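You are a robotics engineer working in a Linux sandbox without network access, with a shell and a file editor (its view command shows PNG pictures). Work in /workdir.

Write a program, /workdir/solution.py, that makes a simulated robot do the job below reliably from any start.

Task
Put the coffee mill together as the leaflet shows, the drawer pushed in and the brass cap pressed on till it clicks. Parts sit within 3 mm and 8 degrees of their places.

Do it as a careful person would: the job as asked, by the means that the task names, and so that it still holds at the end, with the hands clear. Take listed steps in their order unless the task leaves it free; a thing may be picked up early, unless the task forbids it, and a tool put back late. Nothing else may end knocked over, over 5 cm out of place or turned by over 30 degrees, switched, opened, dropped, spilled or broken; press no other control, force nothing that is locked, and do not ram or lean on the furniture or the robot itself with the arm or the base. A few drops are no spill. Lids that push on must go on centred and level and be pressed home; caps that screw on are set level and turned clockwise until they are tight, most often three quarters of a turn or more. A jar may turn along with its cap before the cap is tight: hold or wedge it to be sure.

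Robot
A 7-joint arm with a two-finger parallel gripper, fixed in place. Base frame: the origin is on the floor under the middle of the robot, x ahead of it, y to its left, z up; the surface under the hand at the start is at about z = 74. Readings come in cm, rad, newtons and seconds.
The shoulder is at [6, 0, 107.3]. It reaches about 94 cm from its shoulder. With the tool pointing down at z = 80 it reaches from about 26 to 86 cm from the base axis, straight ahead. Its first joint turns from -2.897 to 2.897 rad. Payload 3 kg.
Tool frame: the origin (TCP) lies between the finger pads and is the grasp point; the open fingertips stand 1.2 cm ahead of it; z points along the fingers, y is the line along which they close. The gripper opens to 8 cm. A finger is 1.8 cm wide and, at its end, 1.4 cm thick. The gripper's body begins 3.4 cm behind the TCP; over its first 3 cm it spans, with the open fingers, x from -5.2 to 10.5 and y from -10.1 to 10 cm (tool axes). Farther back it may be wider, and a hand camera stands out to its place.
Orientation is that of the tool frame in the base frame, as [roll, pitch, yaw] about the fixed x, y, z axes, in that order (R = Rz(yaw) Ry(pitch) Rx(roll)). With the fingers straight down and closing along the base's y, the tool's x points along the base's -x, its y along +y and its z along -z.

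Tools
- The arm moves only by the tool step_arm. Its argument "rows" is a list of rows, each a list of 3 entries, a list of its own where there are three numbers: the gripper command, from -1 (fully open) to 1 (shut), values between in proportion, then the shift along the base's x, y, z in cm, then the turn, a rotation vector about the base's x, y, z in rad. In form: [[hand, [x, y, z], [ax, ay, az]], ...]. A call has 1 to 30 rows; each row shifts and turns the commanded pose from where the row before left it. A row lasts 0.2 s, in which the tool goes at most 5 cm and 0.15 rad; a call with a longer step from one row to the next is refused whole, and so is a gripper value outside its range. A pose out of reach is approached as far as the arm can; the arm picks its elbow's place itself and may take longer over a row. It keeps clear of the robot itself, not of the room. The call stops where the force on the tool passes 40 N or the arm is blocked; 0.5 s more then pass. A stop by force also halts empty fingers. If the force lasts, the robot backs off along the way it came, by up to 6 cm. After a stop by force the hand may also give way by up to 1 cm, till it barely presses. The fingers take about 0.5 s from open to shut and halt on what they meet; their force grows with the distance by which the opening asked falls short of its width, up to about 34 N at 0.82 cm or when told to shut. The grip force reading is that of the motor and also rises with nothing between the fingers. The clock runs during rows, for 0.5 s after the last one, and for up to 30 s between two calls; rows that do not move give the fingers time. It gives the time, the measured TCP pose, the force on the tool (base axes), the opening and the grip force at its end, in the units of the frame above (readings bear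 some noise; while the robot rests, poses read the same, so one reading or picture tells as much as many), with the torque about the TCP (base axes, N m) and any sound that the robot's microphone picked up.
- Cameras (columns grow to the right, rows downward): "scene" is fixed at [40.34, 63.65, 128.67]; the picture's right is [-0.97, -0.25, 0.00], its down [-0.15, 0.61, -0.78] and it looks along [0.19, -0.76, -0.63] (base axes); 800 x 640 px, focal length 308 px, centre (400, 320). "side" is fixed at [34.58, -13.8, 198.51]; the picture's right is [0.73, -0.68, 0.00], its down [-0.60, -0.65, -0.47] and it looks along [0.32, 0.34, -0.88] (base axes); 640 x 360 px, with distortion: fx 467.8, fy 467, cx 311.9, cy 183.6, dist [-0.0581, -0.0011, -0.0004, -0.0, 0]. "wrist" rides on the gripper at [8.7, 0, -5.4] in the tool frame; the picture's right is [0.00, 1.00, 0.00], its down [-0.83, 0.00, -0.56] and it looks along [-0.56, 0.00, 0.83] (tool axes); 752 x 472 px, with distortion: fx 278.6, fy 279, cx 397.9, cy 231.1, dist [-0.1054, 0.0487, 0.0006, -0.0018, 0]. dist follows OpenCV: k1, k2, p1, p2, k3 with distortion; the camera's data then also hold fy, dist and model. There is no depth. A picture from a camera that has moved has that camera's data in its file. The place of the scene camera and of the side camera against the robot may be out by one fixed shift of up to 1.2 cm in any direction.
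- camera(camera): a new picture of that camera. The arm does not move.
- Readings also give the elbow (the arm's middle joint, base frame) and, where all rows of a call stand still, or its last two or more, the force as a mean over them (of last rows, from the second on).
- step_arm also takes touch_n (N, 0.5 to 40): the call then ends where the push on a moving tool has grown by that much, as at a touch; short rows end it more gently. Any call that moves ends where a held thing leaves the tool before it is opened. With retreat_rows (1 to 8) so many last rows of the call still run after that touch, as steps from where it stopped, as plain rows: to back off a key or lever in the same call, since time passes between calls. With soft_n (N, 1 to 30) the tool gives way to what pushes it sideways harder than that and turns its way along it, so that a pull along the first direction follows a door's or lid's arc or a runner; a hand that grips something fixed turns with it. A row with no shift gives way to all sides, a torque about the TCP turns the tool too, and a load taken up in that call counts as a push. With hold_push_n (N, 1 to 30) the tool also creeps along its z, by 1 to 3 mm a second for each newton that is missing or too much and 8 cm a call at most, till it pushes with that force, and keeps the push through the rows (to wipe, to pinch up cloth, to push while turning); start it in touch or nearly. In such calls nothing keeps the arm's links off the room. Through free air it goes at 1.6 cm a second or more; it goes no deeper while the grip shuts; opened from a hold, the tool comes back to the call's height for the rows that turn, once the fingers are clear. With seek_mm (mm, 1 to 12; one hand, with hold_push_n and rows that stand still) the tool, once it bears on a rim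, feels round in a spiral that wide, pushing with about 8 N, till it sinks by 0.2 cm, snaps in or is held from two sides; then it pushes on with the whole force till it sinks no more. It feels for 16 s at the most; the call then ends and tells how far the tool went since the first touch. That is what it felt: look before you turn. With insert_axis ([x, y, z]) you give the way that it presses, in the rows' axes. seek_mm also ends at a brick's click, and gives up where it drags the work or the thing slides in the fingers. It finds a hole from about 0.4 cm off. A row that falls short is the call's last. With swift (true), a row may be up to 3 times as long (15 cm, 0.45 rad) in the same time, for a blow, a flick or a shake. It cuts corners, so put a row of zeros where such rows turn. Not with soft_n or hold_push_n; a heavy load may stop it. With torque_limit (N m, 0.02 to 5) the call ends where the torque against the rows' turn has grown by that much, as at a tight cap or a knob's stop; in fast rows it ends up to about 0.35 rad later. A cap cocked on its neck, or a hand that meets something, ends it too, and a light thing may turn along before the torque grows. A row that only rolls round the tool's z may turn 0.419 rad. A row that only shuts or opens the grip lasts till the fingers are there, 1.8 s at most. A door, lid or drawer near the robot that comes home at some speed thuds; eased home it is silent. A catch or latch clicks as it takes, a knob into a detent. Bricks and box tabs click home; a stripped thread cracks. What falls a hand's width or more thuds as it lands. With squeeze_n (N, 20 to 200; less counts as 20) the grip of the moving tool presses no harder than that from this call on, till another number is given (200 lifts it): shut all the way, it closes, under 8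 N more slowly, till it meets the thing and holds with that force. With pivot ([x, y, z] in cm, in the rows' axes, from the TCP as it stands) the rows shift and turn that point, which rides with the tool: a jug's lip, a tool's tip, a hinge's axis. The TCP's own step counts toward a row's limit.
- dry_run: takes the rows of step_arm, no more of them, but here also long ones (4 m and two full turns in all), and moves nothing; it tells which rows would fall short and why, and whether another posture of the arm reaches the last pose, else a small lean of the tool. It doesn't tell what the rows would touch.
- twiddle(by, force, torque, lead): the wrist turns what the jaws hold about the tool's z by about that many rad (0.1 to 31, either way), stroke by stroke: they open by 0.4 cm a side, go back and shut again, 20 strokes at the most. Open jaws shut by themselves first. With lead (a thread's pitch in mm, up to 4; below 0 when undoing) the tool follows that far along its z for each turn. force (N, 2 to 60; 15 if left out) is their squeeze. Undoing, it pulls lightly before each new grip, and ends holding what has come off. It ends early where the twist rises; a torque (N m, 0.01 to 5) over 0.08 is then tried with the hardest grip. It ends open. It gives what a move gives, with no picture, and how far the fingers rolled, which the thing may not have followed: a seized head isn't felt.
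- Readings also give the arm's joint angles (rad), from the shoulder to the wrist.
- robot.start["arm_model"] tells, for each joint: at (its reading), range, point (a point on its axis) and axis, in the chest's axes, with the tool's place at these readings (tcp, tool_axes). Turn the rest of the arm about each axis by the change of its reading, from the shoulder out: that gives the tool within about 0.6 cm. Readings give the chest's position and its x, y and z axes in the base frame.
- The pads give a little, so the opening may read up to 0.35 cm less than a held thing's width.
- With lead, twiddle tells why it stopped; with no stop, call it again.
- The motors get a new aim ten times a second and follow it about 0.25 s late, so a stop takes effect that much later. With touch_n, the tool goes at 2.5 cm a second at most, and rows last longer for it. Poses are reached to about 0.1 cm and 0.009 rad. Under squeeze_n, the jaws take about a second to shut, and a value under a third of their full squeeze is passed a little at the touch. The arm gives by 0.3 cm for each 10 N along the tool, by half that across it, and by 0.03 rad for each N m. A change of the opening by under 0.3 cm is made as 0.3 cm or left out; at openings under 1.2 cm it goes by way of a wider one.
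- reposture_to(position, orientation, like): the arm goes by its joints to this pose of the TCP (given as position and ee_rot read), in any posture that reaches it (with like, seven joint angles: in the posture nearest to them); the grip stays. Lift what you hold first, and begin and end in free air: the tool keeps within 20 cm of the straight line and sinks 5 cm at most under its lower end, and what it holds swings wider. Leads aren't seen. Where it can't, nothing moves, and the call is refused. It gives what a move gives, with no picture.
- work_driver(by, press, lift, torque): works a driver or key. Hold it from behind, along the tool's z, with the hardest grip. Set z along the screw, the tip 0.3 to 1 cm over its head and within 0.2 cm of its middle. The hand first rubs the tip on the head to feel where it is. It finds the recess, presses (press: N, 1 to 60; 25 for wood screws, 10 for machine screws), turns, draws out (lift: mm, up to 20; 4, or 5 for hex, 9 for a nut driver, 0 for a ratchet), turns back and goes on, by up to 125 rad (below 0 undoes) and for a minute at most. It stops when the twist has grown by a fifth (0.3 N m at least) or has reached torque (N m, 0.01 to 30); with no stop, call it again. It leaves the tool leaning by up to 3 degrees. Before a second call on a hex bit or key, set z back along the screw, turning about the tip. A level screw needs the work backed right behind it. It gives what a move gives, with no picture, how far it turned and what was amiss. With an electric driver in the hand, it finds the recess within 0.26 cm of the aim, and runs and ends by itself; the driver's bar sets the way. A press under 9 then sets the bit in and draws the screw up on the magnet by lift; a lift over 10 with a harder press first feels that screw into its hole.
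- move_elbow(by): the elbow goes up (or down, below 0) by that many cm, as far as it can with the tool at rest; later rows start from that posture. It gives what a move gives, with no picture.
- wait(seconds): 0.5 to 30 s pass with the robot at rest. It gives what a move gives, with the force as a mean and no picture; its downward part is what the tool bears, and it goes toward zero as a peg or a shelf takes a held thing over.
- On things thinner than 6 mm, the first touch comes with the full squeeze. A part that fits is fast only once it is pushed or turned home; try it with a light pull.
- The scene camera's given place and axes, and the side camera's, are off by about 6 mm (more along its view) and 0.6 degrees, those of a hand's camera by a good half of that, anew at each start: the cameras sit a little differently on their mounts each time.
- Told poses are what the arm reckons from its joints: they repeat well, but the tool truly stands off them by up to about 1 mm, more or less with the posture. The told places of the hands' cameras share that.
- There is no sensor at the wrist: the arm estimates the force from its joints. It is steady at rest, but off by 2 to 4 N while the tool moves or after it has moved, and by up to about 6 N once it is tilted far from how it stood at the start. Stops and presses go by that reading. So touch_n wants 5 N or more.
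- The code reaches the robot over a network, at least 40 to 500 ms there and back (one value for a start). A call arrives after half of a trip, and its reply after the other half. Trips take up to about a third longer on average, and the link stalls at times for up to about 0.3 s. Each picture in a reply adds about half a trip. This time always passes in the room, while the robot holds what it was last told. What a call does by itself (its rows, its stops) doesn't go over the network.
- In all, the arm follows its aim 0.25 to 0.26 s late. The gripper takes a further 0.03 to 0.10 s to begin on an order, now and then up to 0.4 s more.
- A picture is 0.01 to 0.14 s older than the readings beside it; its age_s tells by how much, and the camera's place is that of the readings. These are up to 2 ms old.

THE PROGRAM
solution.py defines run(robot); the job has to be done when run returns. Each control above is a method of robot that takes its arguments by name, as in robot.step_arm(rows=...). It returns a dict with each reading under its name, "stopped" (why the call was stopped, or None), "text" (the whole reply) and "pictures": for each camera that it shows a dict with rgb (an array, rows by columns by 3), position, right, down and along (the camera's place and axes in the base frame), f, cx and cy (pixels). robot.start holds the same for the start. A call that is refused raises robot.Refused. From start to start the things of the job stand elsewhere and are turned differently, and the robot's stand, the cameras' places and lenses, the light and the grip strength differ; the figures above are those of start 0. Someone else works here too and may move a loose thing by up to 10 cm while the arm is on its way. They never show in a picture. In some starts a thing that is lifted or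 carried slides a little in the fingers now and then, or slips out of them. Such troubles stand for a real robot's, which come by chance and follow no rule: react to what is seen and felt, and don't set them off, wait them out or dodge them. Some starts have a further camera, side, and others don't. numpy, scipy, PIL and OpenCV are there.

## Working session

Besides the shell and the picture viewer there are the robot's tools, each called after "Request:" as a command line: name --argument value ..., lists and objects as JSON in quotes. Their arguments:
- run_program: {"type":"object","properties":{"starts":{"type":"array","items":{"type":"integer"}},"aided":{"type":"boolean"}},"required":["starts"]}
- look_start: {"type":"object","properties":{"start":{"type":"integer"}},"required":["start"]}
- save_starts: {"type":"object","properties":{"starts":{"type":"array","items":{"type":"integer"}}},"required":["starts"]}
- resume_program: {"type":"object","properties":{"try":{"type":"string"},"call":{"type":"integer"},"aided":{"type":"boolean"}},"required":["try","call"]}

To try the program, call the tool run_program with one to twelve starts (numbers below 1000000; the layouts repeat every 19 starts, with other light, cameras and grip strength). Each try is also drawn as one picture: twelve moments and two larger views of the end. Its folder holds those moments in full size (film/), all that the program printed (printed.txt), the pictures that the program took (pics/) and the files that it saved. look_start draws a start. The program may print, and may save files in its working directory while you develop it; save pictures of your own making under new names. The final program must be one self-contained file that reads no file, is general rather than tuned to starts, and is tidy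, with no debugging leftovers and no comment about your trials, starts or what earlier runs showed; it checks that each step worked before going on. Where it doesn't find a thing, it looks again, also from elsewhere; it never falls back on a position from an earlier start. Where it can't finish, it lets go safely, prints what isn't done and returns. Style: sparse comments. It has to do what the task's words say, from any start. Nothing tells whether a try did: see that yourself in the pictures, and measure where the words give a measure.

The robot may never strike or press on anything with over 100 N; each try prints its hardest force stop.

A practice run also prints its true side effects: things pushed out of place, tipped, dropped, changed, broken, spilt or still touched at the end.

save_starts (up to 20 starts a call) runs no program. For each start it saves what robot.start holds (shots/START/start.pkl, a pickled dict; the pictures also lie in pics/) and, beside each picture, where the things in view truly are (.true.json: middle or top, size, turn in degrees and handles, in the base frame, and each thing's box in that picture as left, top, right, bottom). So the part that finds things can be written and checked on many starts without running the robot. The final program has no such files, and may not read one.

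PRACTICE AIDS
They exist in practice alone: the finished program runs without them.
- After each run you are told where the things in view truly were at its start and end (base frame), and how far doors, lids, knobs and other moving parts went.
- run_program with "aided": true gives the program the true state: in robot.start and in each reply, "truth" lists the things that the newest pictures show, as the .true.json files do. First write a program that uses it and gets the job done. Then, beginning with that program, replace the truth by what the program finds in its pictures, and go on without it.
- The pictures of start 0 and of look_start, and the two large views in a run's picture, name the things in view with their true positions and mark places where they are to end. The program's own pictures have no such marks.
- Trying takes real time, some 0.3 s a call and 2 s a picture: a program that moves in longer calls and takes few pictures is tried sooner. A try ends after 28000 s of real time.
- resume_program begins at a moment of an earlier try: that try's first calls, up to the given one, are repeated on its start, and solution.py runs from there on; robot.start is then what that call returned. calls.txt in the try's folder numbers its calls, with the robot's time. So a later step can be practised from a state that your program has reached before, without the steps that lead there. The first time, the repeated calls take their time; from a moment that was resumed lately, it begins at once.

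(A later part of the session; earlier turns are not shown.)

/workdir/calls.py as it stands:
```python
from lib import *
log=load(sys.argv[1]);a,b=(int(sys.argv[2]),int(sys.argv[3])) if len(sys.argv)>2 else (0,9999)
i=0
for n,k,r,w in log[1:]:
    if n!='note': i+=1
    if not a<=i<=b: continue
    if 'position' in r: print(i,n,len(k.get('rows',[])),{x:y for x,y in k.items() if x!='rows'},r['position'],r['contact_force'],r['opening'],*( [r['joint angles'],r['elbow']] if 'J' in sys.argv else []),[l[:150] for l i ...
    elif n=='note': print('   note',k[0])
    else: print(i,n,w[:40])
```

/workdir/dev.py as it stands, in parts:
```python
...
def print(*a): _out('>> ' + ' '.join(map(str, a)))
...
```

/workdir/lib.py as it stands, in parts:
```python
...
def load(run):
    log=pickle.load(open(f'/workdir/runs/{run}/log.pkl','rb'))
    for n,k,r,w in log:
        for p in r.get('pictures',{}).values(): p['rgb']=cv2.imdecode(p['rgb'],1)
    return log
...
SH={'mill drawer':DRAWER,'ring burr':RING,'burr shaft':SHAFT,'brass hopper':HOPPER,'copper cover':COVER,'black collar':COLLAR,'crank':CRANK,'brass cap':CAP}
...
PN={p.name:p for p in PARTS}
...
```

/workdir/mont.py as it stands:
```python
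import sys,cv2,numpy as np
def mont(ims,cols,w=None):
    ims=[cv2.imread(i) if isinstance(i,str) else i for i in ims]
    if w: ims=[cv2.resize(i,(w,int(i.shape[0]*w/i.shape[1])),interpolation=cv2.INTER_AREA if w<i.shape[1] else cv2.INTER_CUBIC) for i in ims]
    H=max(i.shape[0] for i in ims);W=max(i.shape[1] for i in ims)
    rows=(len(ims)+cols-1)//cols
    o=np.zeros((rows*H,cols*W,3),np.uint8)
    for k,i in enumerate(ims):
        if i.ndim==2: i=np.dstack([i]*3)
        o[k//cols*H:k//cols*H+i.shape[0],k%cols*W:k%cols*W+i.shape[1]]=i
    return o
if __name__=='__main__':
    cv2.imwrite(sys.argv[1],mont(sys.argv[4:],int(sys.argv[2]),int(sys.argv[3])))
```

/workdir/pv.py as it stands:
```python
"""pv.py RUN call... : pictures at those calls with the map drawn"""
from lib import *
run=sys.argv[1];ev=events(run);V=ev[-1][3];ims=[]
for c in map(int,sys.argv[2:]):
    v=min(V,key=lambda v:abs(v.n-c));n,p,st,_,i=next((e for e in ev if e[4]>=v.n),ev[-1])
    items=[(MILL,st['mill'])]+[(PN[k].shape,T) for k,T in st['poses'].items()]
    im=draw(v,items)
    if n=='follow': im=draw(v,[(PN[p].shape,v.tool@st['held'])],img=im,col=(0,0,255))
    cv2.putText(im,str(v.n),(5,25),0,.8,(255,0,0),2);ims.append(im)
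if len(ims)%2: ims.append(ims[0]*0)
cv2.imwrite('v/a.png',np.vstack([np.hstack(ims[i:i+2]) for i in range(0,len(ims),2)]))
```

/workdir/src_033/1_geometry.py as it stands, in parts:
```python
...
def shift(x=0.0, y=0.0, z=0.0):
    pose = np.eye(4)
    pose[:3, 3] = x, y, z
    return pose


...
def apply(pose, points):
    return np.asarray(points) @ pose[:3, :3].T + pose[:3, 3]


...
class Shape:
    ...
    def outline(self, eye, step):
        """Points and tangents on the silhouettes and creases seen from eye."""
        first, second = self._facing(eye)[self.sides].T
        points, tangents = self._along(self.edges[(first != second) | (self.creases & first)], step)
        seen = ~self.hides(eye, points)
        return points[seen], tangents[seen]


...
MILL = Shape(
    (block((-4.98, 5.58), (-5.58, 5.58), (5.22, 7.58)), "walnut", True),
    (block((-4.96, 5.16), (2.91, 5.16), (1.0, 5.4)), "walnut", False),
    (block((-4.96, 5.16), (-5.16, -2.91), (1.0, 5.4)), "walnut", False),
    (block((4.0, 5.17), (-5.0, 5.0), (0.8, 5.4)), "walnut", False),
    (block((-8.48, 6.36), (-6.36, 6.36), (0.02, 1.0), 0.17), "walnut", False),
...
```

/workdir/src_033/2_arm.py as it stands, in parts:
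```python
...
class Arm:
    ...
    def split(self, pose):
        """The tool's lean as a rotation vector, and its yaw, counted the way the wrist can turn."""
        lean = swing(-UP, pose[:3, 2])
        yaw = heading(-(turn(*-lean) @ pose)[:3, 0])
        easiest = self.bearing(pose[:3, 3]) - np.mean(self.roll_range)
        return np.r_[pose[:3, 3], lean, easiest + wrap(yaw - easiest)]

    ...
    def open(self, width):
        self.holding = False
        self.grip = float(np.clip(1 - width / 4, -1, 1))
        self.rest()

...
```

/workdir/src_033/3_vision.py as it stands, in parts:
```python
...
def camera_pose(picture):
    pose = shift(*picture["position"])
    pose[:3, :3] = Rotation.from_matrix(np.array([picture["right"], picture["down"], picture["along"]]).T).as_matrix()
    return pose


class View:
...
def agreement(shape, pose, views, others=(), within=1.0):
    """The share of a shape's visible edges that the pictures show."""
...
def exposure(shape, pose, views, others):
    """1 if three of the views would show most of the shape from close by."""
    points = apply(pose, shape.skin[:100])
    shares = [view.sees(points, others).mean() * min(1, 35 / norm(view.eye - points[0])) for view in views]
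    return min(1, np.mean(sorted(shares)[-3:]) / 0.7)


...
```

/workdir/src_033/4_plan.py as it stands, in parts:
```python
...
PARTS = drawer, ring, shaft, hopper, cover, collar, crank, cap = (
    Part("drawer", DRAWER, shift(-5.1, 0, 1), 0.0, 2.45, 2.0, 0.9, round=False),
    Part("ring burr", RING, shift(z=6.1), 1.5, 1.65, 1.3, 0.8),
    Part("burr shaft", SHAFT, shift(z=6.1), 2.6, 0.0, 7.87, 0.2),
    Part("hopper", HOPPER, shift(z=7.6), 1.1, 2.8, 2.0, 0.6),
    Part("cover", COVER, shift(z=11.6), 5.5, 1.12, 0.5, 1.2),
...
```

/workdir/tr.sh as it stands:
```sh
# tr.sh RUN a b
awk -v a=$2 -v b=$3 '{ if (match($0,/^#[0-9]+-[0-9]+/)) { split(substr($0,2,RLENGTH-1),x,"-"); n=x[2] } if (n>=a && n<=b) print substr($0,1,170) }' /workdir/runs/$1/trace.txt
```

```bash
cd /workdir && python calls.py 040_start1011 278 292 | cut -c1-260; python calls.py 040_start1013 250 262 | cut -c1-260; cat summ.py | head -30; python summ.py 040 2>&1 | cut -c1-220 | head -60
```

```text
278 camera picture<pick<g<handle<install<assemble<g
   note locate
279 step_arm 1 {'touch_n': 15} [78.43, -4.29, 81.94] [0.8, 0.5, -3.4] 2.35 [] move<settle<pick<g<handle<install<assemb
280 step_arm 1 {'touch_n': 15} [78.4, -4.27, 81.86] [0.4, 0.3, -2.6] 2.35 [] move<settle<pick<g<handle<install<assemb
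281 step_arm 1 {'touch_n': 15} [78.32, -4.27, 81.88] [0.0, 0.2, -3.2] 2.35 [] move<settle<pick<g<handle<install<assemb
282 step_arm 6 {} [78.32, -4.25, 81.88] [0.0, -0.1, -2.8] 0.84 ['mean force: [-0.05, -0.12, -2.81]'] shut<pick<g<handle<install<assemble<g
   note pick
283 step_arm 3 {'touch_n': 15} [78.32, -4.24, 83.36] [-1.5, -0.5, -2.4] 2.35 [] move<carry<_carry<stack<handle<install<a
284 step_arm 2 {} [78.32, -4.24, 83.35] [-1.4, -0.6, -2.4] 0.75 ['mean force: [-1.46, -0.56, -2.37]'] rest<open<handle<install<assemble<g
285 step_arm 11 {} [78.36, -4.23, 89.07] [0.7, 1.5, -3.3] 0.0 ['stopped in row 4: the held thing left the tool; the commanded pose is now the measured one'] move<travel<go<look_from<find<g<handle<i
286 step_arm 2 {} [78.35, -4.24, 89.04] [0.2, 1.3, -3.2] 1.39 ['mean force: [0.19, 1.22, -3.14]'] rest<open<withdraw<assemble<g
287 step_arm 9 {} [78.32, -4.25, 105.95] [-1.7, 0.6, -2.2] 1.39 [] move<withdraw<assemble<g
288 step_arm 7 {} [76.05, -9.12, 94.11] [-1.0, 2.4, -1.7] 1.39 [] move<travel<go<look_from<find<g<assemble
289 step_arm 7 {} [71.6, -19.07, 94.9] [0.9, 0.0, -2.5] 1.39 [] move<travel<go<look_from<find<g<assemble
290 step_arm 2 {'touch_n': 10} [71.52, -18.95, 94.01] [-0.1, 0.1, -1.8] 1.39 [] move<go<look_from<find<g<assemble<g
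291 step_arm 2 {} [71.53, -19.05, 94.01] [-0.4, 1.3, -1.6] 7.95 ['mean force: [-0.34, 0.98, -1.78]'] rest<open<look_from<find<g<assemble<g
292 camera picture<look<look_from<find<g<assemble<g
250 camera picture<pick<g<handle<install<assemble<g
   note locate
251 step_arm 1 {'touch_n': 15} [51.4, -6.59, 81.98] [-0.3, 0.6, -0.2] 2.39 [] move<settle<pick<g<handle<install<assemb
252 step_arm 1 {'touch_n': 15} [51.53, -6.58, 81.98] [0.2, 0.5, 0.7] 2.39 [] move<settle<pick<g<handle<install<assemb
253 step_arm 6 {} [51.53, -6.6, 81.99] [0.2, 0.2, 0.6] 0.84 ['mean force: [0.25, 0.3, 0.65]'] shut<pick<g<handle<install<assemble<g
   note pick
254 step_arm 3 {'touch_n': 15} [51.5, -6.58, 83.44] [-1.1, -0.1, 1.2] 2.34 [] move<carry<_carry<stack<handle<install<a
255 step_arm 2 {} [51.51, -6.61, 83.47] [-1.2, 0.3, 1.3] 0.72 ['mean force: [-1.09, 0.19, 1.71]'] rest<open<handle<install<assemble<g
256 step_arm 12 {} [51.54, -6.6, 94.09] [-0.1, 1.8, 0.8] 0.0 ['stopped in row 12: the held thing left the tool; the commanded pose is now the measured one'] move<travel<go<look_from<find<g<handle<i
257 step_arm 2 {} [51.55, -6.6, 94.09] [-0.1, 1.9, 0.7] 1.4 ['mean force: [-0.09, 1.82, 0.7]'] rest<open<withdraw<assemble<g
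258 step_arm 6 {} [51.51, -6.61, 106.02] [-0.5, 0.9, 0.3] 1.4 [] move<withdraw<assemble<g
259 step_arm 7 {} [53.19, -12.45, 93.92] [-1.7, 1.9, 1.1] 1.4 [] move<travel<go<look_from<find<g<assemble
260 step_arm 7 {} [56.51, -23.94, 95.0] [-1.9, 1.1, -0.2] 1.4 [] move<travel<go<look_from<find<g<assemble
261 step_arm 3 {'touch_n': 10} [56.55, -24.03, 94.09] [-1.5, 1.0, 1.5] 1.4 [] move<go<look_from<find<g<assemble<g
262 step_arm 2 {} [56.53, -23.99, 94.1] [-1.0, 0.9, 0.3] 8.0 ['mean force: [-1.12, 0.84, 0.66]'] rest<open<look_from<find<g<assemble<g
import sys,re,glob
for pat in sys.argv[1:]:
  for d in sorted(glob.glob(f'/workdir/runs/{pat}*'),key=lambda d:int(d.split('start')[-1])):
    out=[];n='';part=''
    for l in open(d+'/trace.txt'):
        m=re.match(r'#(\d+)-(\d+) (\w+)\((.*)',l)
        if m:
            prev=n
            a,b,n,rest=int(m[1]),int(m[2]),m[3],m[4]
            if n=='next_move' and 'RAISED' not in l:
                part=rest.split('-> (')[1].split(' [')[0].replace('burr ','').replace(' burr','');out.append('| '+(part if 'True)' in l[-8:] else '('+part+')'))
            if 'RAISED' in l: out.append(f'{n}!{l.split("RAISED ")[1].strip()}@{b}')
            elif n=='insert': out.append(f'i{b-a}:{rest.split(" ")[-1]}')
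            elif n=='find': out.append(f'FIND({rest.split(" (")[0][:10]} {l.split()[-1]})@{a}')
            elif n=='pick' and '-> False' in l: out.append(f'MISS@{b}')
            elif n=='engage_crank': out.append(f'e{b-a}:{rest.split(" ")[-1]}')
            elif n=='on_mill' and prev not in('on_table','on_mill','fallen'): out.append('r'+rest.split('-> (')[1].split()[0][1:])
            elif n=='press_cap': out.append('press')
            elif n=='follow' and float(l.split()[-1])>0.15: out.append(f'SLID{l.split()[-1]}@{b}')
    print(d.split('/')[-1],' '.join(out))
040_start1011 | (cover) | (crank) put_down!Dropped()@51 FIND(crank 9.7,-2.5,1.5/0)@52 | (crank) SLID0.26@88 | (collar) SLID0.27@107 | drawer FIND(drawer -18.1,20.3,2.1/0)@123 | drawer SLID0.84@158 SLID0.85@163 i10:-0.43 
040_start1013 | drawer FIND(drawer 5.6,15.6,2.1/0)@35 MISS@56 | (drawer) put_down!Dropped()@67 FIND(drawer 5.7,15.7,2.1/0)@68 | (drawer) | drawer FIND(drawer -0.8,28.7,2.1/0)@120 | drawer i6:-0.30 r.51 | ring FIND(ring b
040_start1015 | (cover) | (cap) | drawer FIND(drawer -3.8,25.3,2.1/0)@69 | drawer i6:-0.02 r.49 | ring FIND(ring burr 3.4,34.5,1.3/0)@141 | ring i5:-0.01 r.54 | shaft FIND(burr shaft 4.5,20.5,0.8/95)@202 | (shaft) put_do
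040_start1016 FIND(cap 17.1,-13.2,0.9/0)@22 | (cap) | drawer FIND(drawer -12.5,25.4,2.1/0)@75 | drawer FIND(drawer -9.6,34.4,2.1/0)@108 MISS@129 | drawer i6:0.03 r.45 | ring FIND(ring burr 11.8,33.6,1.3/0)@181 | ring i5:
040_start1018 | (crank) | drawer FIND(drawer -26.9,16.3,2.1/0)@46 MISS@66 | drawer FIND(drawer -21.2,10.6,2.1/0)@76 | drawer SLID4.96@119 i6:0.60 FIND(drawer -12.1,18.1,2.1/0)@127 | drawer i11:-0.30 r.47 | ring FIND(ring
040_start2007 | (crank) | drawer FIND(drawer 0.7,35.2,2.1/0)@56 | drawer FIND(drawer 0.7,35.2,2.1/0)@88 | drawer i6:-0.27 r.44 | ring FIND(ring burr -11.1,7.4,1.3/0)@158 | ring i5:0.04 r.53 | shaft FIND(burr shaft 14.1,2
```

```bash
cd /workdir && sh tr.sh 040_start1018 76 150 | cut -c1-260; python calls.py 040_start1018 104 130 | cut -c1-200; python pv.py 040_start1018 108 110 119 125
```

```text
#86-86 on_table(drawer (V V V) 0) -> (0.65 [34.78 44.54 73.99|0.0 0.0 -78.2])
#86-86 fallen(drawer (V V V)) -> (0.65 [34.78 44.54 74.01|0.0 0.0 -78.3])
#86-86 on_mill(drawer (V V V) ..) -> (0.19 [51.71 30.91 75.04|-0.1 0.4 0.2]) rel [0.19 -0.05 0.05|-0.1 0.4 0.3] agr 0.31 col 0.18
#86-86 on_mill(drawer (V V V) ..) -> (0.21 [51.55 30.91 75.14|-0.1 1.2 -0.1]) rel [0.03 -0.05 0.15|-0.1 1.2 -0.0] agr 0.35 col 0.19
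#97-97 on_table(drawer (V V V) 0) -> (0.64 [34.78 44.53 73.99|0.0 0.0 -78.2])
#97-97 fallen(drawer (V V V)) -> (0.64 [34.78 44.53 73.99|0.0 0.0 -78.2])
#97-97 on_mill(drawer (V V V) ..) -> (0.14 [51.76 30.90 75.05|0.6 0.5 0.5]) rel [0.25 -0.05 0.06|0.6 0.5 0.6] agr 0.24 col 0.14
#97-97 on_mill(drawer (V V V) ..) -> (0.18 [51.55 30.91 75.13|0.3 1.0 -0.6]) rel [0.03 -0.04 0.14|0.3 1.0 -0.6] agr 0.31 col 0.14
#76-97 find(drawer (36.42 39.28 82.28)) -> True at -21.2,10.6,2.1/0
#97-97 next_move(drawer) -> (drawer [2.80 0.00 3.79|180.0 -8.0 -0.0] w5.54 o7.1 r0.0 [46.42 30.97 74.99|0.0 0.0 -0.1] True)
#101-101 locate(drawer (V)) -> (0.90 [34.78 44.54 73.99|0.0 0.0 -78.2])
#103-103 locate(drawer (V V) 0.10) -> (0.90 [34.77 44.51 73.98|0.0 0.0 -78.2])
#97-107 pick(drawer [2.80 0.00 3.79|180.0 -8.0 -0.0] w5.54 o7.1 r0.0) -> True held [-3.37 0.01 3.39|179.8 -7.9 -0.0]
#112-113 follow(drawer) -> V held [-3.37 0.01 3.39|179.8 -7.9 -0.0] moved 0.00
#113-113 locate_mill(V ((S [40.38 31.12 75.92|0.0 0.1 -0.1]))) -> [-0.04 0.01 0.00|0.0 0.0 -0.0] mill [56.59 30.95 74.00|0.0 0.0 -0.1]
#113-113 locate_shaft((V) ((S [40.38 31.12 75.92|0.0 0.1 -0.1]))) -> None
#118-119 follow(drawer) -> V held [-4.18 0.04 2.07|179.9 15.3 -0.5] moved 4.96
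#113-119 insert(drawer [46.39 30.97 75.20|0.0 0.0 -0.1] (1.00 -0.00 0.00) 4.20 0.60) -> False left 0.60
#123-124 follow(drawer) -> V held [-4.18 0.04 2.07|179.9 15.3 -0.5] moved 0.00
#138-138 on_table(drawer (V V V) 0) -> (0.70 [41.50 49.04 73.99|0.0 0.0 0.0])
#138-138 fallen(drawer (V V V)) -> (0.71 [41.50 49.03 74.03|0.0 0.0 -0.0])
#138-138 on_mill(drawer (V V V) ..) -> (0.12 [51.67 30.96 75.07|0.0 0.5 -0.3]) rel [0.19 0.00 0.08|0.0 0.5 -0.2] agr 0.19 col 0.14
#138-138 on_mill(drawer (V V V) ..) -> (0.13 [47.89 30.85 75.01|-0.0 0.3 1.1]) rel [-3.60 -0.12 0.02|-0.0 0.3 1.2] agr 0.22 col 0.22
#149-149 on_table(drawer (V V V) 0) -> (0.67 [41.49 49.04 73.99|0.0 0.0 0.0])
#149-149 fallen(drawer (V V V)) -> (0.67 [41.49 49.04 74.00|0.0 0.0 0.0])
#149-149 on_mill(drawer (V V V) ..) -> (0.12 [51.35 30.58 75.21|-0.0 1.3 -1.7]) rel [-0.13 -0.38 0.21|-0.0 1.3 -1.6] agr 0.20 col 0.16
#149-149 on_mill(drawer (V V V) ..) -> (0.12 [51.35 30.58 75.21|-0.0 1.3 -1.7]) rel [-0.13 -0.38 0.21|-0.0 1.3 -1.6] agr 0.20 col 0.16
#127-149 find(drawer (43.03 48.96 76.07)) -> True at -12.1,18.1,2.1/0
#120-149 put_down(drawer [39.98 48.95 74.00|-0.0 0.0 0.3]) -> None
#120-149 put_back(drawer) -> None
#149-149 next_move(drawer) -> (drawer [2.80 0.00 3.79|180.0 8.0 180.0] w5.54 o7.1 r0.0 [46.39 30.97 75.00|0.0 0.0 -0.1] True)
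104 step_arm 1 {'touch_n': 15} [35.27, 41.76, 77.82] [-0.3, 0.5, 1.0] 7.11 [] move<settle<pick<g<handle<install<assemb
105 step_arm 1 {'touch_n': 15} [35.34, 41.82, 77.79] [-0.1, 1.2, -0.1] 7.11 [] move<settle<pick<g<handle<install<assemb
106 step_arm 1 {'touch_n': 15} [35.37, 41.71, 77.81] [-0.6, 1.3, 0.3] 7.11 [] move<settle<pick<g<handle<install<assemb
107 step_arm 6 {} [35.38, 41.71, 77.81] [-0.4, 1.4, 0.4] 5.54 ['mean force: [-0.62, 1.36, 0.42]'] shut<pick<g<handle<install<assemble<g
   note pick
108 step_arm 3 {'touch_n': 15} [35.37, 41.69, 79.21] [-1.0, 1.4, -1.2] 5.54 [] move<carry<_carry<enter_drawer<handle<in
109 step_arm 7 {} [39.23, 36.36, 82.25] [-0.2, 1.0, 1.2] 5.54 [] move<travel<go<carry<_carry<enter_drawer
110 step_arm 7 {} [43.24, 30.94, 81.86] [-0.2, 0.6, 1.2] 5.54 [] move<travel<go<carry<_carry<enter_drawer
111 step_arm 5 {'touch_n': 10} [43.21, 31.07, 79.76] [0.9, 0.3, 0.8] 5.54 [] move<go<carry<_carry<enter_drawer<handle
112 step_arm 2 {} [43.22, 31.07, 79.78] [0.8, 0.2, 0.9] 5.54 ['mean force: [0.81, 0.28, 0.81]'] rest<aim<enter_drawer<handle<install<ass
113 camera picture<look<follow<g<aim<enter_drawer<h
   note follow
   note locate_mill
   note locate_shaft
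114 step_arm 4 {'touch_n': 15} [45.0, 30.92, 79.01] [-1.0, 0.9, 0.5] 5.54 [] move<settle<insert<g<enter_drawer<handle
115 step_arm 1 {'touch_n': 15} [45.1, 31.03, 79.06] [-0.4, 0.3, 0.3] 5.54 [] move<settle<insert<g<enter_drawer<handle
116 step_arm 1 {'touch_n': 15} [45.06, 30.98, 79.01] [0.0, 0.1, 0.3] 5.54 [] move<settle<insert<g<enter_drawer<handle
117 step_arm 30 {'touch_n': 6.0} [48.68, 30.94, 78.98] [-1.2, 0.3, 2.0] 5.54 [] move<insert<g<enter_drawer<handle<instal
118 step_arm 8 {'touch_n': 6.0} [49.65, 30.93, 78.98] [-0.6, 0.2, 1.0] 5.54 [] move<insert<g<enter_drawer<handle<instal
119 camera picture<look<follow<g<insert<g<enter_dra
   note follow
   note insert
120 step_arm 11 {} [44.12, 30.9, 79.0] [0.8, 0.4, -0.5] 5.54 [] move<enter_drawer<handle<install<assembl
121 step_arm 3 {'touch_n': 15} [44.11, 30.92, 80.47] [-0.4, 0.5, -1.6] 5.54 [] move<carry<_carry<put_down<g<put_back<g<
122 step_arm 10 {} [44.57, 49.12, 79.6] [0.4, -1.0, 3.8] 5.54 [] move<travel<go<carry<_carry<put_down<g<p
123 step_arm 7 {'touch_n': 10} [44.58, 49.0, 77.67] [0.2, 0.3, 2.1] 5.54 ["stopped in row 7: the force on the tool changed by as much as was asked; the commanded pose now lies on the row's line, as fa
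124 camera picture<look<follow<g<put_down<g<put_bac
   note follow
125 step_arm 4 {'touch_n': 10} [44.59, 48.98, 77.67] [0.1, 0.2, 1.2] 5.54 ["stopped in row 3: the force on the tool changed by as much as was asked; the commanded pose now lies on the row's line, as f
126 step_arm 2 {} [44.59, 48.97, 77.66] [0.0, 0.3, 1.4] 6.94 ['mean force: [0.0, 0.19, 1.39]'] rest<open<release<put_down<g<put_back<g<
127 step_arm 4 {} [44.48, 48.93, 81.6] [1.5, 0.6, 0.3] 6.94 [] move<release<put_down<g<put_back<g<enter
128 step_arm 11 {} [44.15, 48.92, 89.09] [0.4, -0.6, 0.6] 6.94 [] move<travel<go<look_from<find<g<put_down
129 step_arm 11 {} [43.53, 49.0, 88.97] [0.2, 0.5, 1.1] 6.94 [] move<travel<go<look_from<find<g<put_down
130 step_arm 10 {} [43.01, 48.9, 94.05] [0.8, 0.3, -1.1] 6.94 [] move<travel<go<look_from<find<g<put_down
```

View /workdir/v/a.png

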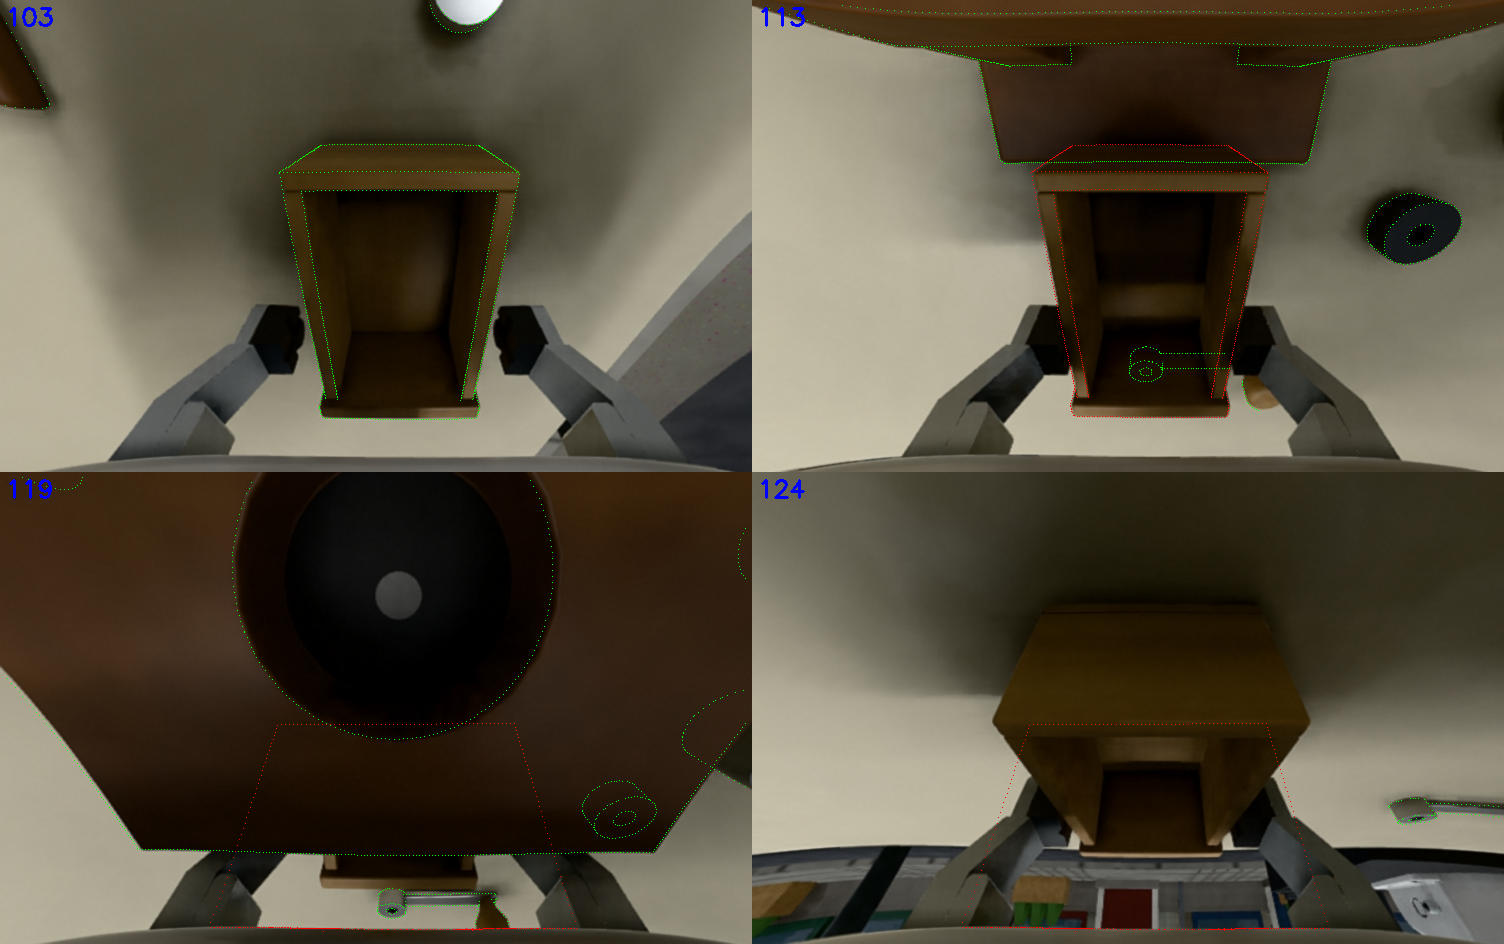

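```bash
cd /workdir && sed -n 1,286p src/3_vision.py
```

```text
# Pictures

# Middle and half range of log green, log red/green and log green/blue, relative to the table's.
COLOURS = {
    "copper": ((-0.9, 0.72, 0.8), (1.2, 0.33, 0.8)),
    "oak": ((-0.95, 0.28, 0.65), (1.25, 0.17, 0.8)),
    "brass": ((-0.6, 0.2, 1.3), (0.95, 0.17, 0.85)),
    "beech": ((-0.6, 0.2, 0.5), (0.7, 0.1, 0.45)),
    "iron": ((-1.15, 0.0, 0.1), (0.7, 0.12, 0.4)),
    "black": ((-1.9, 0.03, 0.05), (1.0, 0.17, 0.45)),
    "paper": ((0.2, -0.04, -0.14), (0.55, 0.06, 0.105)),
    "table": ((-0.2, 0.0, 0.02), (0.6, 0.045, 0.075)),
}
ON_TABLE = (1, 1, 0, 0, 0, 0.2)
ANYHOW = (1, 1, 1, 0.3, 0.3, 0.3)
MOUNTING = (0.4, 0.4, 0.4, 0.01, 0.01, 0.01)
CELL = 0.5


def sample(image, pixels, mode=cv2.INTER_LINEAR):
    flat = pixels.reshape(-1, pixels.shape[-2], 2).astype(np.float32)
    return cv2.remap(image, flat, None, mode).reshape(pixels.shape[:-1] + image.shape[2:])


def blur(image, sigma):
    return cv2.GaussianBlur(image.astype(np.float32), (0, 0), sigma)


def peaks(scores, points, apart, count):
    """The best of the points, no two of them closer than apart."""
    scores, points = scores.ravel().copy(), points.reshape(-1, 3)
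    for _ in range(count):
        best = scores.argmax()
        if scores[best] <= 0:
            return
        yield scores[best], points[best]
        scores[norm(points - points[best], axis=1) < apart] = 0


def camera_pose(picture):
    pose = shift(*picture["position"])
    pose[:3, :3] = Rotation.from_matrix(np.array([picture["right"], picture["down"], picture["along"]]).T).as_matrix()
    return pose


class View:
    def __init__(self, picture, mount=np.eye(4), tool=None, opening=0.0):
        self.image = blur(picture["rgb"], 0.6)
        self.size = np.array(self.image.shape[1::-1])
        self.focal = np.array([picture["f"], picture.get("fy", picture["f"])])
        self.centre = np.array([picture["cx"], picture["cy"]])
        self.distortion = picture.get("dist", np.zeros(5))
        self.told = camera_pose(picture)
        self.pose = self.told @ mount
        self.tool, self.opening = tool, opening
        self.hand = [] if tool is None else [(PALM, tool)] + [
            (FINGER, tool @ turn(z=side) @ shift(y=opening / 2)) for side in (0, np.pi)]
        self.free = self.uncovered([])
        dy, dx = np.gradient(self.image, axis=(0, 1))
        tensor = blur(np.dstack([(dx * dx).sum(2), (dx * dy).sum(2), (dy * dy).sum(2)]), 1.5)
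        self.grain = tensor / (tensor[..., :1] + tensor[..., 2:] + 25)    # the way that edges run, and how clearly

    @property
    def eye(self):
        return self.pose[:3, 3]

    def project(self, points, correction=np.eye(4)):
        local = apply(inv(self.pose @ correction), points)
        x, y = np.moveaxis(local[..., :2] / np.maximum(local[..., 2:], 1e-3), -1, 0).clip(-3, 3)
        k1, k2, p1, p2, k3 = self.distortion
        r = x * x + y * y
        gain = 1 + r * (k1 + r * (k2 + r * k3))
        bent = [x * gain + 2 * p1 * x * y + p2 * (r + 2 * x * x),
                y * gain + 2 * p2 * x * y + p1 * (r + 2 * y * y)]
        return np.stack(bent, -1) * self.focal + self.centre

    def sees(self, points, others):
        pixels = self.project(points)
        seen = ((pixels > 4) & (pixels < self.size - 5)).all(1)
        for shape, pose in self.hand + others:
            back = inv(pose)
            seen &= ~shape.hides(apply(back, self.eye), apply(back, points))
        return seen

    def uncovered(self, others, above=0.0):
        """1 where neither the hand shows nor, above that height, one of the others."""
        mask = np.ones(self.image.shape[:2], np.float32)
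        for shape, pose in self.hand + others:
            points = apply(pose, shape.cloud)
            points = points[(unit(points - self.eye) @ self.pose[:3, 2] > 0.4) & (points[:, 2] > above)]
            if len(points) > 2:
                cv2.fillConvexPoly(mask, cv2.convexHull(self.project(points).astype(np.int32)), 0)
        return cv2.erode(mask, np.ones((7, 7)))

    def balance(self, table_points, others):
        """Rates each pixel for each material, by its colour against the table's."""
        red, green, blue = np.moveaxis(np.log(self.image + 8), -1, 0)
        colour = np.dstack([green, red - green, green - blue])
        pixels = self.project(table_points)
        bare = sample(self.uncovered(others), pixels) > 0.99
        colour -= np.median(sample(colour, pixels)[bare] if bare.sum() > 50 else colour.reshape(-1, 3), 0)
        self.likeness = {name: np.exp(-np.square(np.square((colour - np.float32(middle)) / np.float32(half))).sum(2))
                         for name, (middle, half) in COLOURS.items()}
        around = np.log(cv2.medianBlur(self.image[..., 1].astype(np.uint8), 61) + np.float32(8))
        grey = (abs(colour[..., 1]) < 0.12) & (abs(colour[..., 2]) < 0.35)
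        self.likeness["steel"] = np.clip(abs(green - around) / 0.3 - 0.2, 0, 1) * grey
        for glinting in ("steel", "iron"):
            self.likeness[glinting] = np.maximum(self.likeness[glinting], self.likeness["paper"])

    def outline(self, shape, pose, others, spacing=2.5):
        """A shape's visible edge points, in its own frame, and their normals in the picture."""
        eye = apply(inv(pose), self.eye)
        points, tangents = shape.outline(eye, spacing * norm(eye - shape.middle) / self.focal[0])
        seen = self.sees(apply(pose, points), others)
        points, tangents = points[seen], tangents[seen]
        along = unit(self.project(apply(pose, points + 0.01 * tangents)) - self.project(apply(pose, points)))
        return points, along[:, ::-1] * [1, -1]

    def edges_near(self, pixels, normals, reach):
        """Offset along each normal to the likeliest edge, and that edge's contrast."""
        steps = np.arange(-reach - 1, reach + 1.01, 0.25)
        profile = sample(self.image, pixels[:, None] + normals[:, None] * steps[:, None], cv2.INTER_CUBIC)
        slope = norm(profile[:, 4:] - profile[:, :-4], axis=2) / np.sqrt(3)
        before, here, after, steps = slope[:, :-2], slope[:, 1:-1], slope[:, 2:], steps[3:-3]
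        merit = ((here >= before) & (here > after)) * np.sqrt(here) * np.exp(-0.8 * (steps / reach)**2)
        best = np.arange(len(pixels)), merit.argmax(1)
        fine = 0.125 * (before - after)[best] / np.minimum((before - 2 * here + after)[best], -1e-6)
        return steps[best[1]] + fine.clip(-0.25, 0.25), here[best] * (merit[best] > 0)


def fit(shape, pose, views, spread, others=(), reach=0.3, frame=None):
    """Moves a shape until its edges lie on the pictures' edges, which are sought up to reach away.

    spread is how far each of x, y, z and the three turns may be off, in frame; six more
    numbers free the camera's mounting too. Gives the pose and the mounting's correction.
    """
    frame = shift(*apply(pose, shape.middle)) if frame is None else frame
    local = inv(frame) @ pose
    spread = np.r_[spread, np.zeros(12 - len(spread))]
    axes = np.diag(spread)[spread > 0]

    def unpack(x):
        numbers = x @ axes
        return frame @ twist(numbers[:6]) @ local, twist(numbers[6:])

    def misses(x):
        moved, correction = unpack(x)
        return np.concatenate([((view.project(apply(moved, points), correction) - found) * normals).sum(1)
                               for view, points, normals, found in matches])

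    x = np.zeros(len(axes))
    for share in (1, 0.7, 0.4, 0.2, 0):
        moved, correction = unpack(x)
        matches, trust, spans = [], [], []
        for view in views:
            points, normals = view.outline(shape, moved, list(others))
            if len(points):
                span = min(1.5 + share * reach * view.focal[0] / norm(view.eye - frame[:3, 3]), 16)
                pixels = view.project(apply(moved, points), correction)
                offset, contrast = view.edges_near(pixels, normals, span)
                matches.append((view, points, normals, pixels + normals * offset[:, None]))
                trust += list(np.clip((contrast - 2) / 10, 0, 1))
                spans += [span] * len(points)
        if not matches:
            break
        jacobian = np.array([misses(x + nudge) for nudge in 1e-3 * np.eye(len(x))]).T
        jacobian = (jacobian - misses(x)[:, None]) / 1e-3
        for scale in (0.6, 0.4, 0.25, 0.25):
            miss = misses(x)
            weighted = jacobian.T * trust / (1 + (miss / spans / scale)**2)
            x = x - np.linalg.solve(weighted @ jacobian + np.eye(len(x)), weighted @ miss + x)
    return unpack(x)


def agreement(shape, pose, views, others=(), within=1.0):
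    """The share of a shape's visible edges that the pictures show."""
    hits = [np.zeros(5)]
    for view in views:
        points, normals = view.outline(shape, pose, list(others))
        if len(points):
            offset, contrast = view.edges_near(view.project(apply(pose, points)), normals, 3 * within)
            hits.append((abs(offset) < within) & (contrast > 3))
    return np.concatenate(hits).mean()


def best_of(rated):
    return max(rated, key=lambda found: found[0], default=(0.0, None))


def best_fit(shape, starts, views, spread, others, frame=None):
    """Of the fits from several starting poses, the one that the views bear out best: (agreement, pose)."""
    fits = [fit(shape, start, views, spread, others, reach, frame)[0] for start in starts for reach in (0.15, 0.4)]
    return best_of((agreement(shape, pose, views, others), pose) for pose in fits)


def colour_match(points, materials, offsets, views, masks):
    """How well the pictures show these materials at these points, for each offset of them."""
    materials = np.broadcast_to(materials, len(points))
    match = np.ones(len(offsets))
    for material in set(materials) - {""}:
        chosen = points[materials == material]
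        votes, seen = 0, 0.15 * len(chosen) * len(views)**0.5
        for view, mask in zip(views, masks):
            pixels = view.project(offsets[:, None] + chosen)
            weight = sample(mask, pixels)
            votes += (weight * sample(view.likeness[material], pixels)).sum(1)
            seen += weight.sum(1)
        match *= (votes / seen)**(len(chosen) / (materials != "").sum())
    return match


def colouring(shape, pose, views, others):
    """How well the visible part of a shape shows each of its colours."""
    points, materials = apply(pose, (shape.skin + 0.05 * shape.skin_normals)[:300]), shape.skin_materials[:300]
    votes, counts = np.zeros((2, len(points)))
    for view in views:
        seen, pixels = view.sees(points, others + [(shape, pose)]), view.project(points)
        for material in set(materials) - {""}:
            chosen = seen & (materials == material)
            votes += chosen * sample(view.likeness[material], pixels)
            counts += chosen
    match = float(counts.any())
    for material in set(materials[counts > 0]):
        chosen = materials == material
        share = votes[chosen].mean() / (counts[chosen].mean() + 0.02 * len(views))
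        match *= share**(counts[chosen].sum() / counts.sum())
    return match


def exposure(shape, pose, views, others):
    """1 if three of the views would show most of the shape from close by."""
    points = apply(pose, shape.skin[:100])
    shares = [view.sees(points, others).mean() * min(1, 35 / norm(view.eye - points[0])) for view in views]
    return min(1, np.mean(sorted(shares)[-3:]) / 0.7)


def plan_view(material, area, views, masks):
    return colour_match(np.zeros((1, 3)), material, area.reshape(-1, 3), views, masks).reshape(area.shape[:2])


def leading(rated, count):
    rated = sorted(rated, key=lambda each: -each[0])
    return [pose for score, pose in rated[:count] if score > 0.5 * rated[0][0]]


def by_colour(shape, poses, area, allowed, views, others):
    """Guesses (score, pose) at where on the area the shape lies in one of the poses."""
    steps = np.array([area[1, 0] - area[0, 0], area[0, 1] - area[0, 0], CELL * UP])
    cells = [(apply(pose, shape.skin[:80]) @ inv(steps) + [0.5, 0.5, 1e-6]) // 1 for pose in poses]
    heights = CELL * np.arange(0.5, np.max(cells, (0, 1))[2] + 1)
    materials, masks = shape.skin_materials[:80], [view.uncovered(others) for view in views]
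    seen = np.full(area.shape[:2] + heights.shape, 0.15 * len(views)**0.5, np.float32)
    votes = {material: np.zeros_like(seen) for material in set(materials) - {""}}
    for (level, height), (view, mask) in itertools.product(enumerate(heights), zip(views, masks)):
        pixels = view.project(area + height * UP)
        weight = sample(mask, pixels)
        seen[..., level] += weight
        for material in votes:
            votes[material][..., level] += weight * sample(view.likeness[material], pixels)
    likely = allowed & (maximum_filter(blur(sum(votes.values())[..., 1] / seen[..., 1], 1), 7) > 0.3)
    columns, strides = np.flatnonzero(likely)[:, None] * len(heights), np.array(seen.strides) // seen.itemsize
    for pose, offsets in zip(poses, cells) if likely.any() else []:
        scores = 1.0
        for material in votes:
            index = columns + (offsets[materials == material] @ strides).astype(int)
            share = votes[material].take(index, mode="clip").sum(1) / seen.take(index, mode="clip").sum(1)
            scores *= share**(index.shape[1] / (materials != "").sum())
        yield from ((score, shift(*place) @ pose) for score, place in peaks(scores, area[likely], 2.5, 8))


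def by_edges(shape, guess, offsets, views, others):
    """Shifts a guess by the offset that suits the pictures' edges and colours best: (score, pose)."""
    edges = [np.zeros((len(offsets), 8 * len(views)))]
    for view in views:
        points, normals = view.outline(shape, guess, others, spacing=6)
        if len(points):
            xx, xy, yy = np.moveaxis(sample(view.grain, view.project(offsets[:, None] + apply(guess, points))), -1, 0)
            x, y = normals.T
            edges.append(np.maximum((xx - yy) * (x * x - y * y) + 4 * xy * x * y, 0))
    masks = [view.free for view in views]
    colour = colour_match(apply(guess, shape.skin[:40]), shape.skin_materials[:40], offsets, views, masks)
    scores = np.hstack(edges).mean(1) * (0.5 + colour)
    return scores.max(), shift(*offsets[scores.argmax()]) @ guess
```

```bash
cd /workdir && cat lib.py | head -80; cat mkfol.py; cat tfol8.py; ls -la /tmp/*.pkl *.pkl 2>/dev/null; ls runs/*/log.pkl | wc -l; nproc
```

```text
import glob,pickle,sys,os
_src=''.join(open(f).read() for f in sorted(glob.glob('/workdir/src/*.py')))
exec(compile(_src,'SRC','exec'))
open('/tmp/SRC.py','w').write(_src)
from mont import mont
def note(*a): pass
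np.set_printoptions(precision=3,suppress=True,linewidth=170)
def load(run):
    log=pickle.load(open(f'/workdir/runs/{run}/log.pkl','rb'))
    for n,k,r,w in log:
        for p in r.get('pictures',{}).values(): p['rgb']=cv2.imdecode(p['rgb'],1)
    return log
def views_of(log,mount=np.eye(4)):
    out=[];last=None
    for n,k,r,w in log:
        if 'position' in r: last=r
        if 'wrist' in r.get('pictures',{}):
            T=shift(*last['position']);T[:3,:3]=Rotation.from_euler('xyz',last['ee_rot']).as_matrix()
            C=camera_pose(r['pictures']['wrist'])
            if not out: tt=inv(C)@T
            v=View(r['pictures']['wrist'],mount,C@tt,last['opening']);v.truth=r.get('truth');v.opening=last['opening'];v.where=w;out.append(v)
    return out
SH={'mill drawer':DRAWER,'ring burr':RING,'burr shaft':SHAFT,'brass hopper':HOPPER,'copper cover':COVER,'black collar':COLLAR,'crank':CRANK,'brass cap':CAP}
def truepose(t):
    c=t['centre'];z=t['foot_top_z'][0];y=np.radians(t['yaw'])
    if t['name']=='mill drawer': return shift(c[0],c[1],z)@turn(z=y+QUARTER)@shift(-3.2)
    if t['name']=='crank': return shift(c[0],c[1],z)@turn(z=y)@shift(-3.42)
    return shift(c[0],c[1],z)@turn(z=y)
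def alltruth(log):
    d={}
    for n,k,r,w in log:
        for t in r.get('truth',[]) or []:
            if t['name'] in SH: d.setdefault(t['name'],t)
    return d
def draw(v,items,S=1,img=None,col=(0,255,0)):
    if img is None: img=cv2.resize(np.clip(v.image,0,255).astype(np.uint8)[...,::-1],None,fx=S,fy=S,interpolation=cv2.INTER_CUBIC)
    for sh,T in items:
        p,_=v.outline(sh,T,[],spacing=2.5/S)
        if len(p):
            for q in v.project(apply(T,p)): cv2.circle(img,(int((q[0]+.5)*S),int((q[1]+.5)*S)),0 if S==1 else 1,col,-1)
    return img
def survey(s):
    log=load(f'{"008" if s<10 else "009" if s<18 else "016"}_start{s}')
    _,M,mount=[k for n,k,r,w in log if n=='note'][0]
    return log,M,mount,views_of(log,mount)[1:],alltruth(log)
import json
def shot(s):
    d={}
    for f in glob.glob(f'/workdir/shots/{s}/**/*.true.json',recursive=True):
        j=json.load(open(f))
        for t in (j if isinstance(j,list) else j.get('things',j)): d[t['name']]=t
    return pickle.load(open(f'/workdir/shots/{s}/start.pkl','rb')),d

PN={p.name:p for p in PARTS}
def events(run,recal=False):
    """(name, part, state, views so far, call number)"""
    log=load(run);st=[k for n,k,r,w in log if n=='note'];mount=st[0][2]['mount']
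    if recal:
        Mx,c=fit(MILL,st[0][2]['mill'],views_of(log,mount)[2:11],(1,1,.02,0,0,.1,.4,.4,.4,.01,.01,.01),reach=.2);mount=mount@c;print(run,c[:3,3],rotvec(c),Mx[:3,3],np.degrees(heading(Mx[:,0])).round(2))
    V=views_of(log,mount);out=[];nv=0;i=-1
    for n,k,r,w in log:
        if n=='note': out.append((k[0],k[1],k[2],V[:nv],i))
        else:
            i+=1
            if 'wrist' in r.get('pictures',{}): V[nv].n=i;nv+=1
    return out
def crop(v,items,S=4,pad=14,around=None,cols=((0,255,0),(0,0,255),(255,0,255))):
    sh,T=around or items[0];px=v.project(apply(T,sh.points));a=np.maximum(px.min(0)-pad,0).astype(int)*S;b=np.minimum(px.max(0)+pad,v.size).astype(int)*S
    img=cv2.resize((255*(np.clip(v.image,0,255)/255)**.7).astype(np.uint8)[...,::-1],None,fx=S,fy=S,interpolation=cv2.INTER_CUBIC)
    for it,c in zip(items,cols):
        p,_=v.outline(*it,[],spacing=2.5)
        for q in v.project(apply(it[1],p)): cv2.circle(img,(int((q[0]+.5)*S),int((q[1]+.5)*S)),1,c,-1)
    return img[a[1]:b[1],a[0]:b[0]]
def row(ims,h):
    return np.hstack([cv2.resize(i,(max(1,int(i.shape[1]*h/i.shape[0])),h),interpolation=cv2.INTER_AREA) for i in ims])
from lib import *
os.makedirs('v/fol',exist_ok=True)
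TN={next(p.name for p in PARTS if p.shape is s):n for n,s in SH.items()}
for pat in sys.argv[1:]:
  for d in sorted(glob.glob(f'runs/{pat}*/log.pkl')):
    run=d.split('/')[1];log=pickle.load(open(d,'rb'));i=-1;tt=None;cnt=0
    for n,k,r,w in log:
        if n=='note':
            if k[0]=='follow':
                tr=[t for t in e[3] or [] if t['name']==TN[k[1]]];cnt+=1
                if tr and cnt<=2: pickle.dump((k[1],k[2],e[:3],held,tr[0],where),open(f'v/fol/{k[1].split()[-1]}_{run}_{i:04d}.pkl','wb'))
            if k[0]=='pick': cnt=0
            if k[0] in('pick','follow'): held=k[2]['held']
            continue
        i+=1
        if 'position' in r: last=r
        if 'wrist' in r.get('pictures',{}):
            p=r['pictures']['wrist'];T=shift(*last['position']);T[:3,:3]=Rotation.from_euler('xyz',last['ee_rot']).as_matrix()
            if tt is None: tt=inv(camera_pose(p))@T
            e=(p,camera_pose(p)@tt,last['opening'],r.get('truth'));where=next((x for x in('aim','insert','put_down') if x in w),'')
import glob,pickle,numpy as np,sys
from scipy.spatial import KDTree
def hit(r): return (abs(r['off'])<2)&(r['con']>3)
def sup(r): return hit(r).sum()/(len(r['off'])+5)*(.5+r['col'])
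def old(r,r0): return sup(r)/sup(r0)/(1.15+.4*min(1,r['d']))
def share(r,r0): return (KDTree(r0['px']).query(r['px'])[0]>3).mean()
def new(r,r0): return sup(r)/sup(r0)/(1.1+.5*share(r,r0))
tot=np.zeros(2)
for f in sorted(glob.glob('v/fol/*.res')):
    where,R=pickle.load(open(f,'rb'));r0=R[0]
    if len(R)<2: continue
    out=[]
    for fn in (old,new):
        b=max(R[1:],key=lambda r:fn(r,r0));out.append((b if fn(b,r0)>1 else r0,fn(b,r0),b))
    e=[o[0]['err'] for o in out];tot+=np.array(e)>.25
    b=out[1][2]
    if max(e)>.25 or (b['err']>.3 and out[1][1]>.93): print(f[6:-4].replace('_start','_'),where,'e0 %.2f best %.2f'%(r0['err'],min(r['err'] for r in R)),'| old %.2f new %.2f'%tuple(e),'| cand err %.2f d %.2f ratio %.2f sh %.2f m %.2f'%(b['err'],b['d'],sup(b)/sup(r0),share(b,r0),out[1][1]))
print(tot)
-rw-r--r-- 1 agent agent 658 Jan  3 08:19 mill.pkl
84
2
```

```bash
cd /workdir && cat > tfol9.py <<'E'
from lib import *
import gc
TN={next(p.name for p in PARTS if p.shape is s):n for n,s in SH.items()}
os.makedirs('v/f9',exist_ok=True)
for pat in sys.argv[1:]:
  for d in sorted(glob.glob(f'runs/{pat}*/log.pkl')):
    run=d.split('/')[1];log=pickle.load(open(d,'rb'));i=-1;tt=None
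    for n,k,r,w in log:
        if n=='note':
            if k[0]=='follow':
                st=k[2];part=PN[k[1]];sh=part.shape
                moved=norm(apply(st['held']-held,sh.skin[:50]),axis=1).max()
                if moved>0.25:
                    p=dict(e[0]);p['rgb']=cv2.imdecode(p['rgb'],1)
                    v=View(p,st['mount'],e[1],e[2])
                    oth=[(MILL,st['mill'])]+[(PN[a].shape,T) for a,T in st['poses'].items()]
                    A,B=v.tool@held,v.tool@st['held']
                    tr=[t for t in e[3] or [] if t['name']==TN[k[1]]]
                    def err(T):
                        if not tr: return -1
                        P=apply(T,sh.points);return max(abs(P[:,2].min()-tr[0]['foot_top_z'][0]),abs(P[:,2].max()-tr[0]['foot_top_z'][1]))
                    f=lambda T:'x%.2f n%3d a%.2f e%.2f'%(exposure(sh,T,[v],oth),len(v.outline(sh,T,oth)[0]),agreement(sh,T,[v],oth,2.0),err(T))
                    print(run.replace('_start','_'),i,k[1].split()[-1],where,'d%.2f'%moved,'|',f(A),'|',f(B),'BAD' if err(B)>err(A)+.1 else '',flush=True)
                    pickle.dump((k[1],st,e[:3],held,tr,where),open(f'v/f9/{run}_{i:04d}.pkl','wb'))
            if k[0] in('pick','follow'): held=k[2]['held']
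            continue
        i+=1
        if 'position' in r: last=r
        if 'wrist' in r.get('pictures',{}):
            p=r['pictures']['wrist'];T=shift(*last['position']);T[:3,:3]=Rotation.from_euler('xyz',last['ee_rot']).as_matrix()
            if tt is None: tt=inv(camera_pose(p))@T
            e=(p,camera_pose(p)@tt,last['opening'],r.get('truth'));where=next((x for x in('aim','insert','put_down') if x in w),'')
    del log;gc.collect()
E
python tfol9.py 040 032 029 028 2>&1 | tail -70
```

```text
040_1011 88 crank put_down d0.26 | x1.00 n312 a0.39 e0.31 | x1.00 n326 a0.78 e0.08 
040_1011 107 collar put_down d0.27 | x1.00 n163 a0.22 e0.09 | x1.00 n159 a0.65 e0.03 
040_1011 158 drawer aim d0.84 | x1.00 n666 a0.31 e0.87 | x1.00 n657 a0.85 e0.06 
040_1011 163 drawer insert d0.85 | x1.00 n600 a0.43 e0.81 | x1.00 n618 a0.94 e0.23 
040_1011 651 crank aim d0.30 | x1.00 n413 a0.58 e0.29 | x1.00 n438 a0.96 e0.23 
040_1013 826 crank put_down d0.57 | x1.00 n353 a0.54 e0.14 | x1.00 n345 a0.68 e0.33 BAD
040_1015 430 hopper aim d1.37 | x1.00 n410 a0.26 e0.80 | x1.00 n438 a0.63 e1.01 BAD
040_1016 279 shaft put_down d0.54 | x1.00 n226 a0.45 e0.08 | x1.00 n243 a0.83 e0.19 BAD
040_1018 119 drawer insert d4.96 | x0.29 n129 a0.69 e0.07 | x1.00 n341 a0.90 e3.92 BAD
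040_1018 333 shaft put_down d3.85 | x1.00 n190 a0.44 e0.26 | x1.00 n196 a0.73 e1.00 BAD
032_1010 298 cover aim d0.41 | x0.99 n207 a0.30 e0.44 | x1.00 n201 a0.74 e0.04 
032_1011 273 shaft put_down d1.45 | x1.00 n229 a0.38 e1.54 | x1.00 n224 a0.73 e0.10 
032_1011 435 crank insert d0.34 | x1.00 n201 a0.45 e0.09 | x1.00 n169 a0.70 e0.18 
032_1012 205 cover insert d0.49 | x0.71 n191 a0.43 e0.49 | x0.74 n159 a0.79 e0.00 
032_1013 39 drawer aim d0.81 | x1.00 n649 a0.31 e0.84 | x1.00 n635 a0.87 e0.10 
032_1013 168 cover insert d0.52 | x0.73 n179 a0.52 e0.57 | x0.74 n130 a0.87 e0.06 
```

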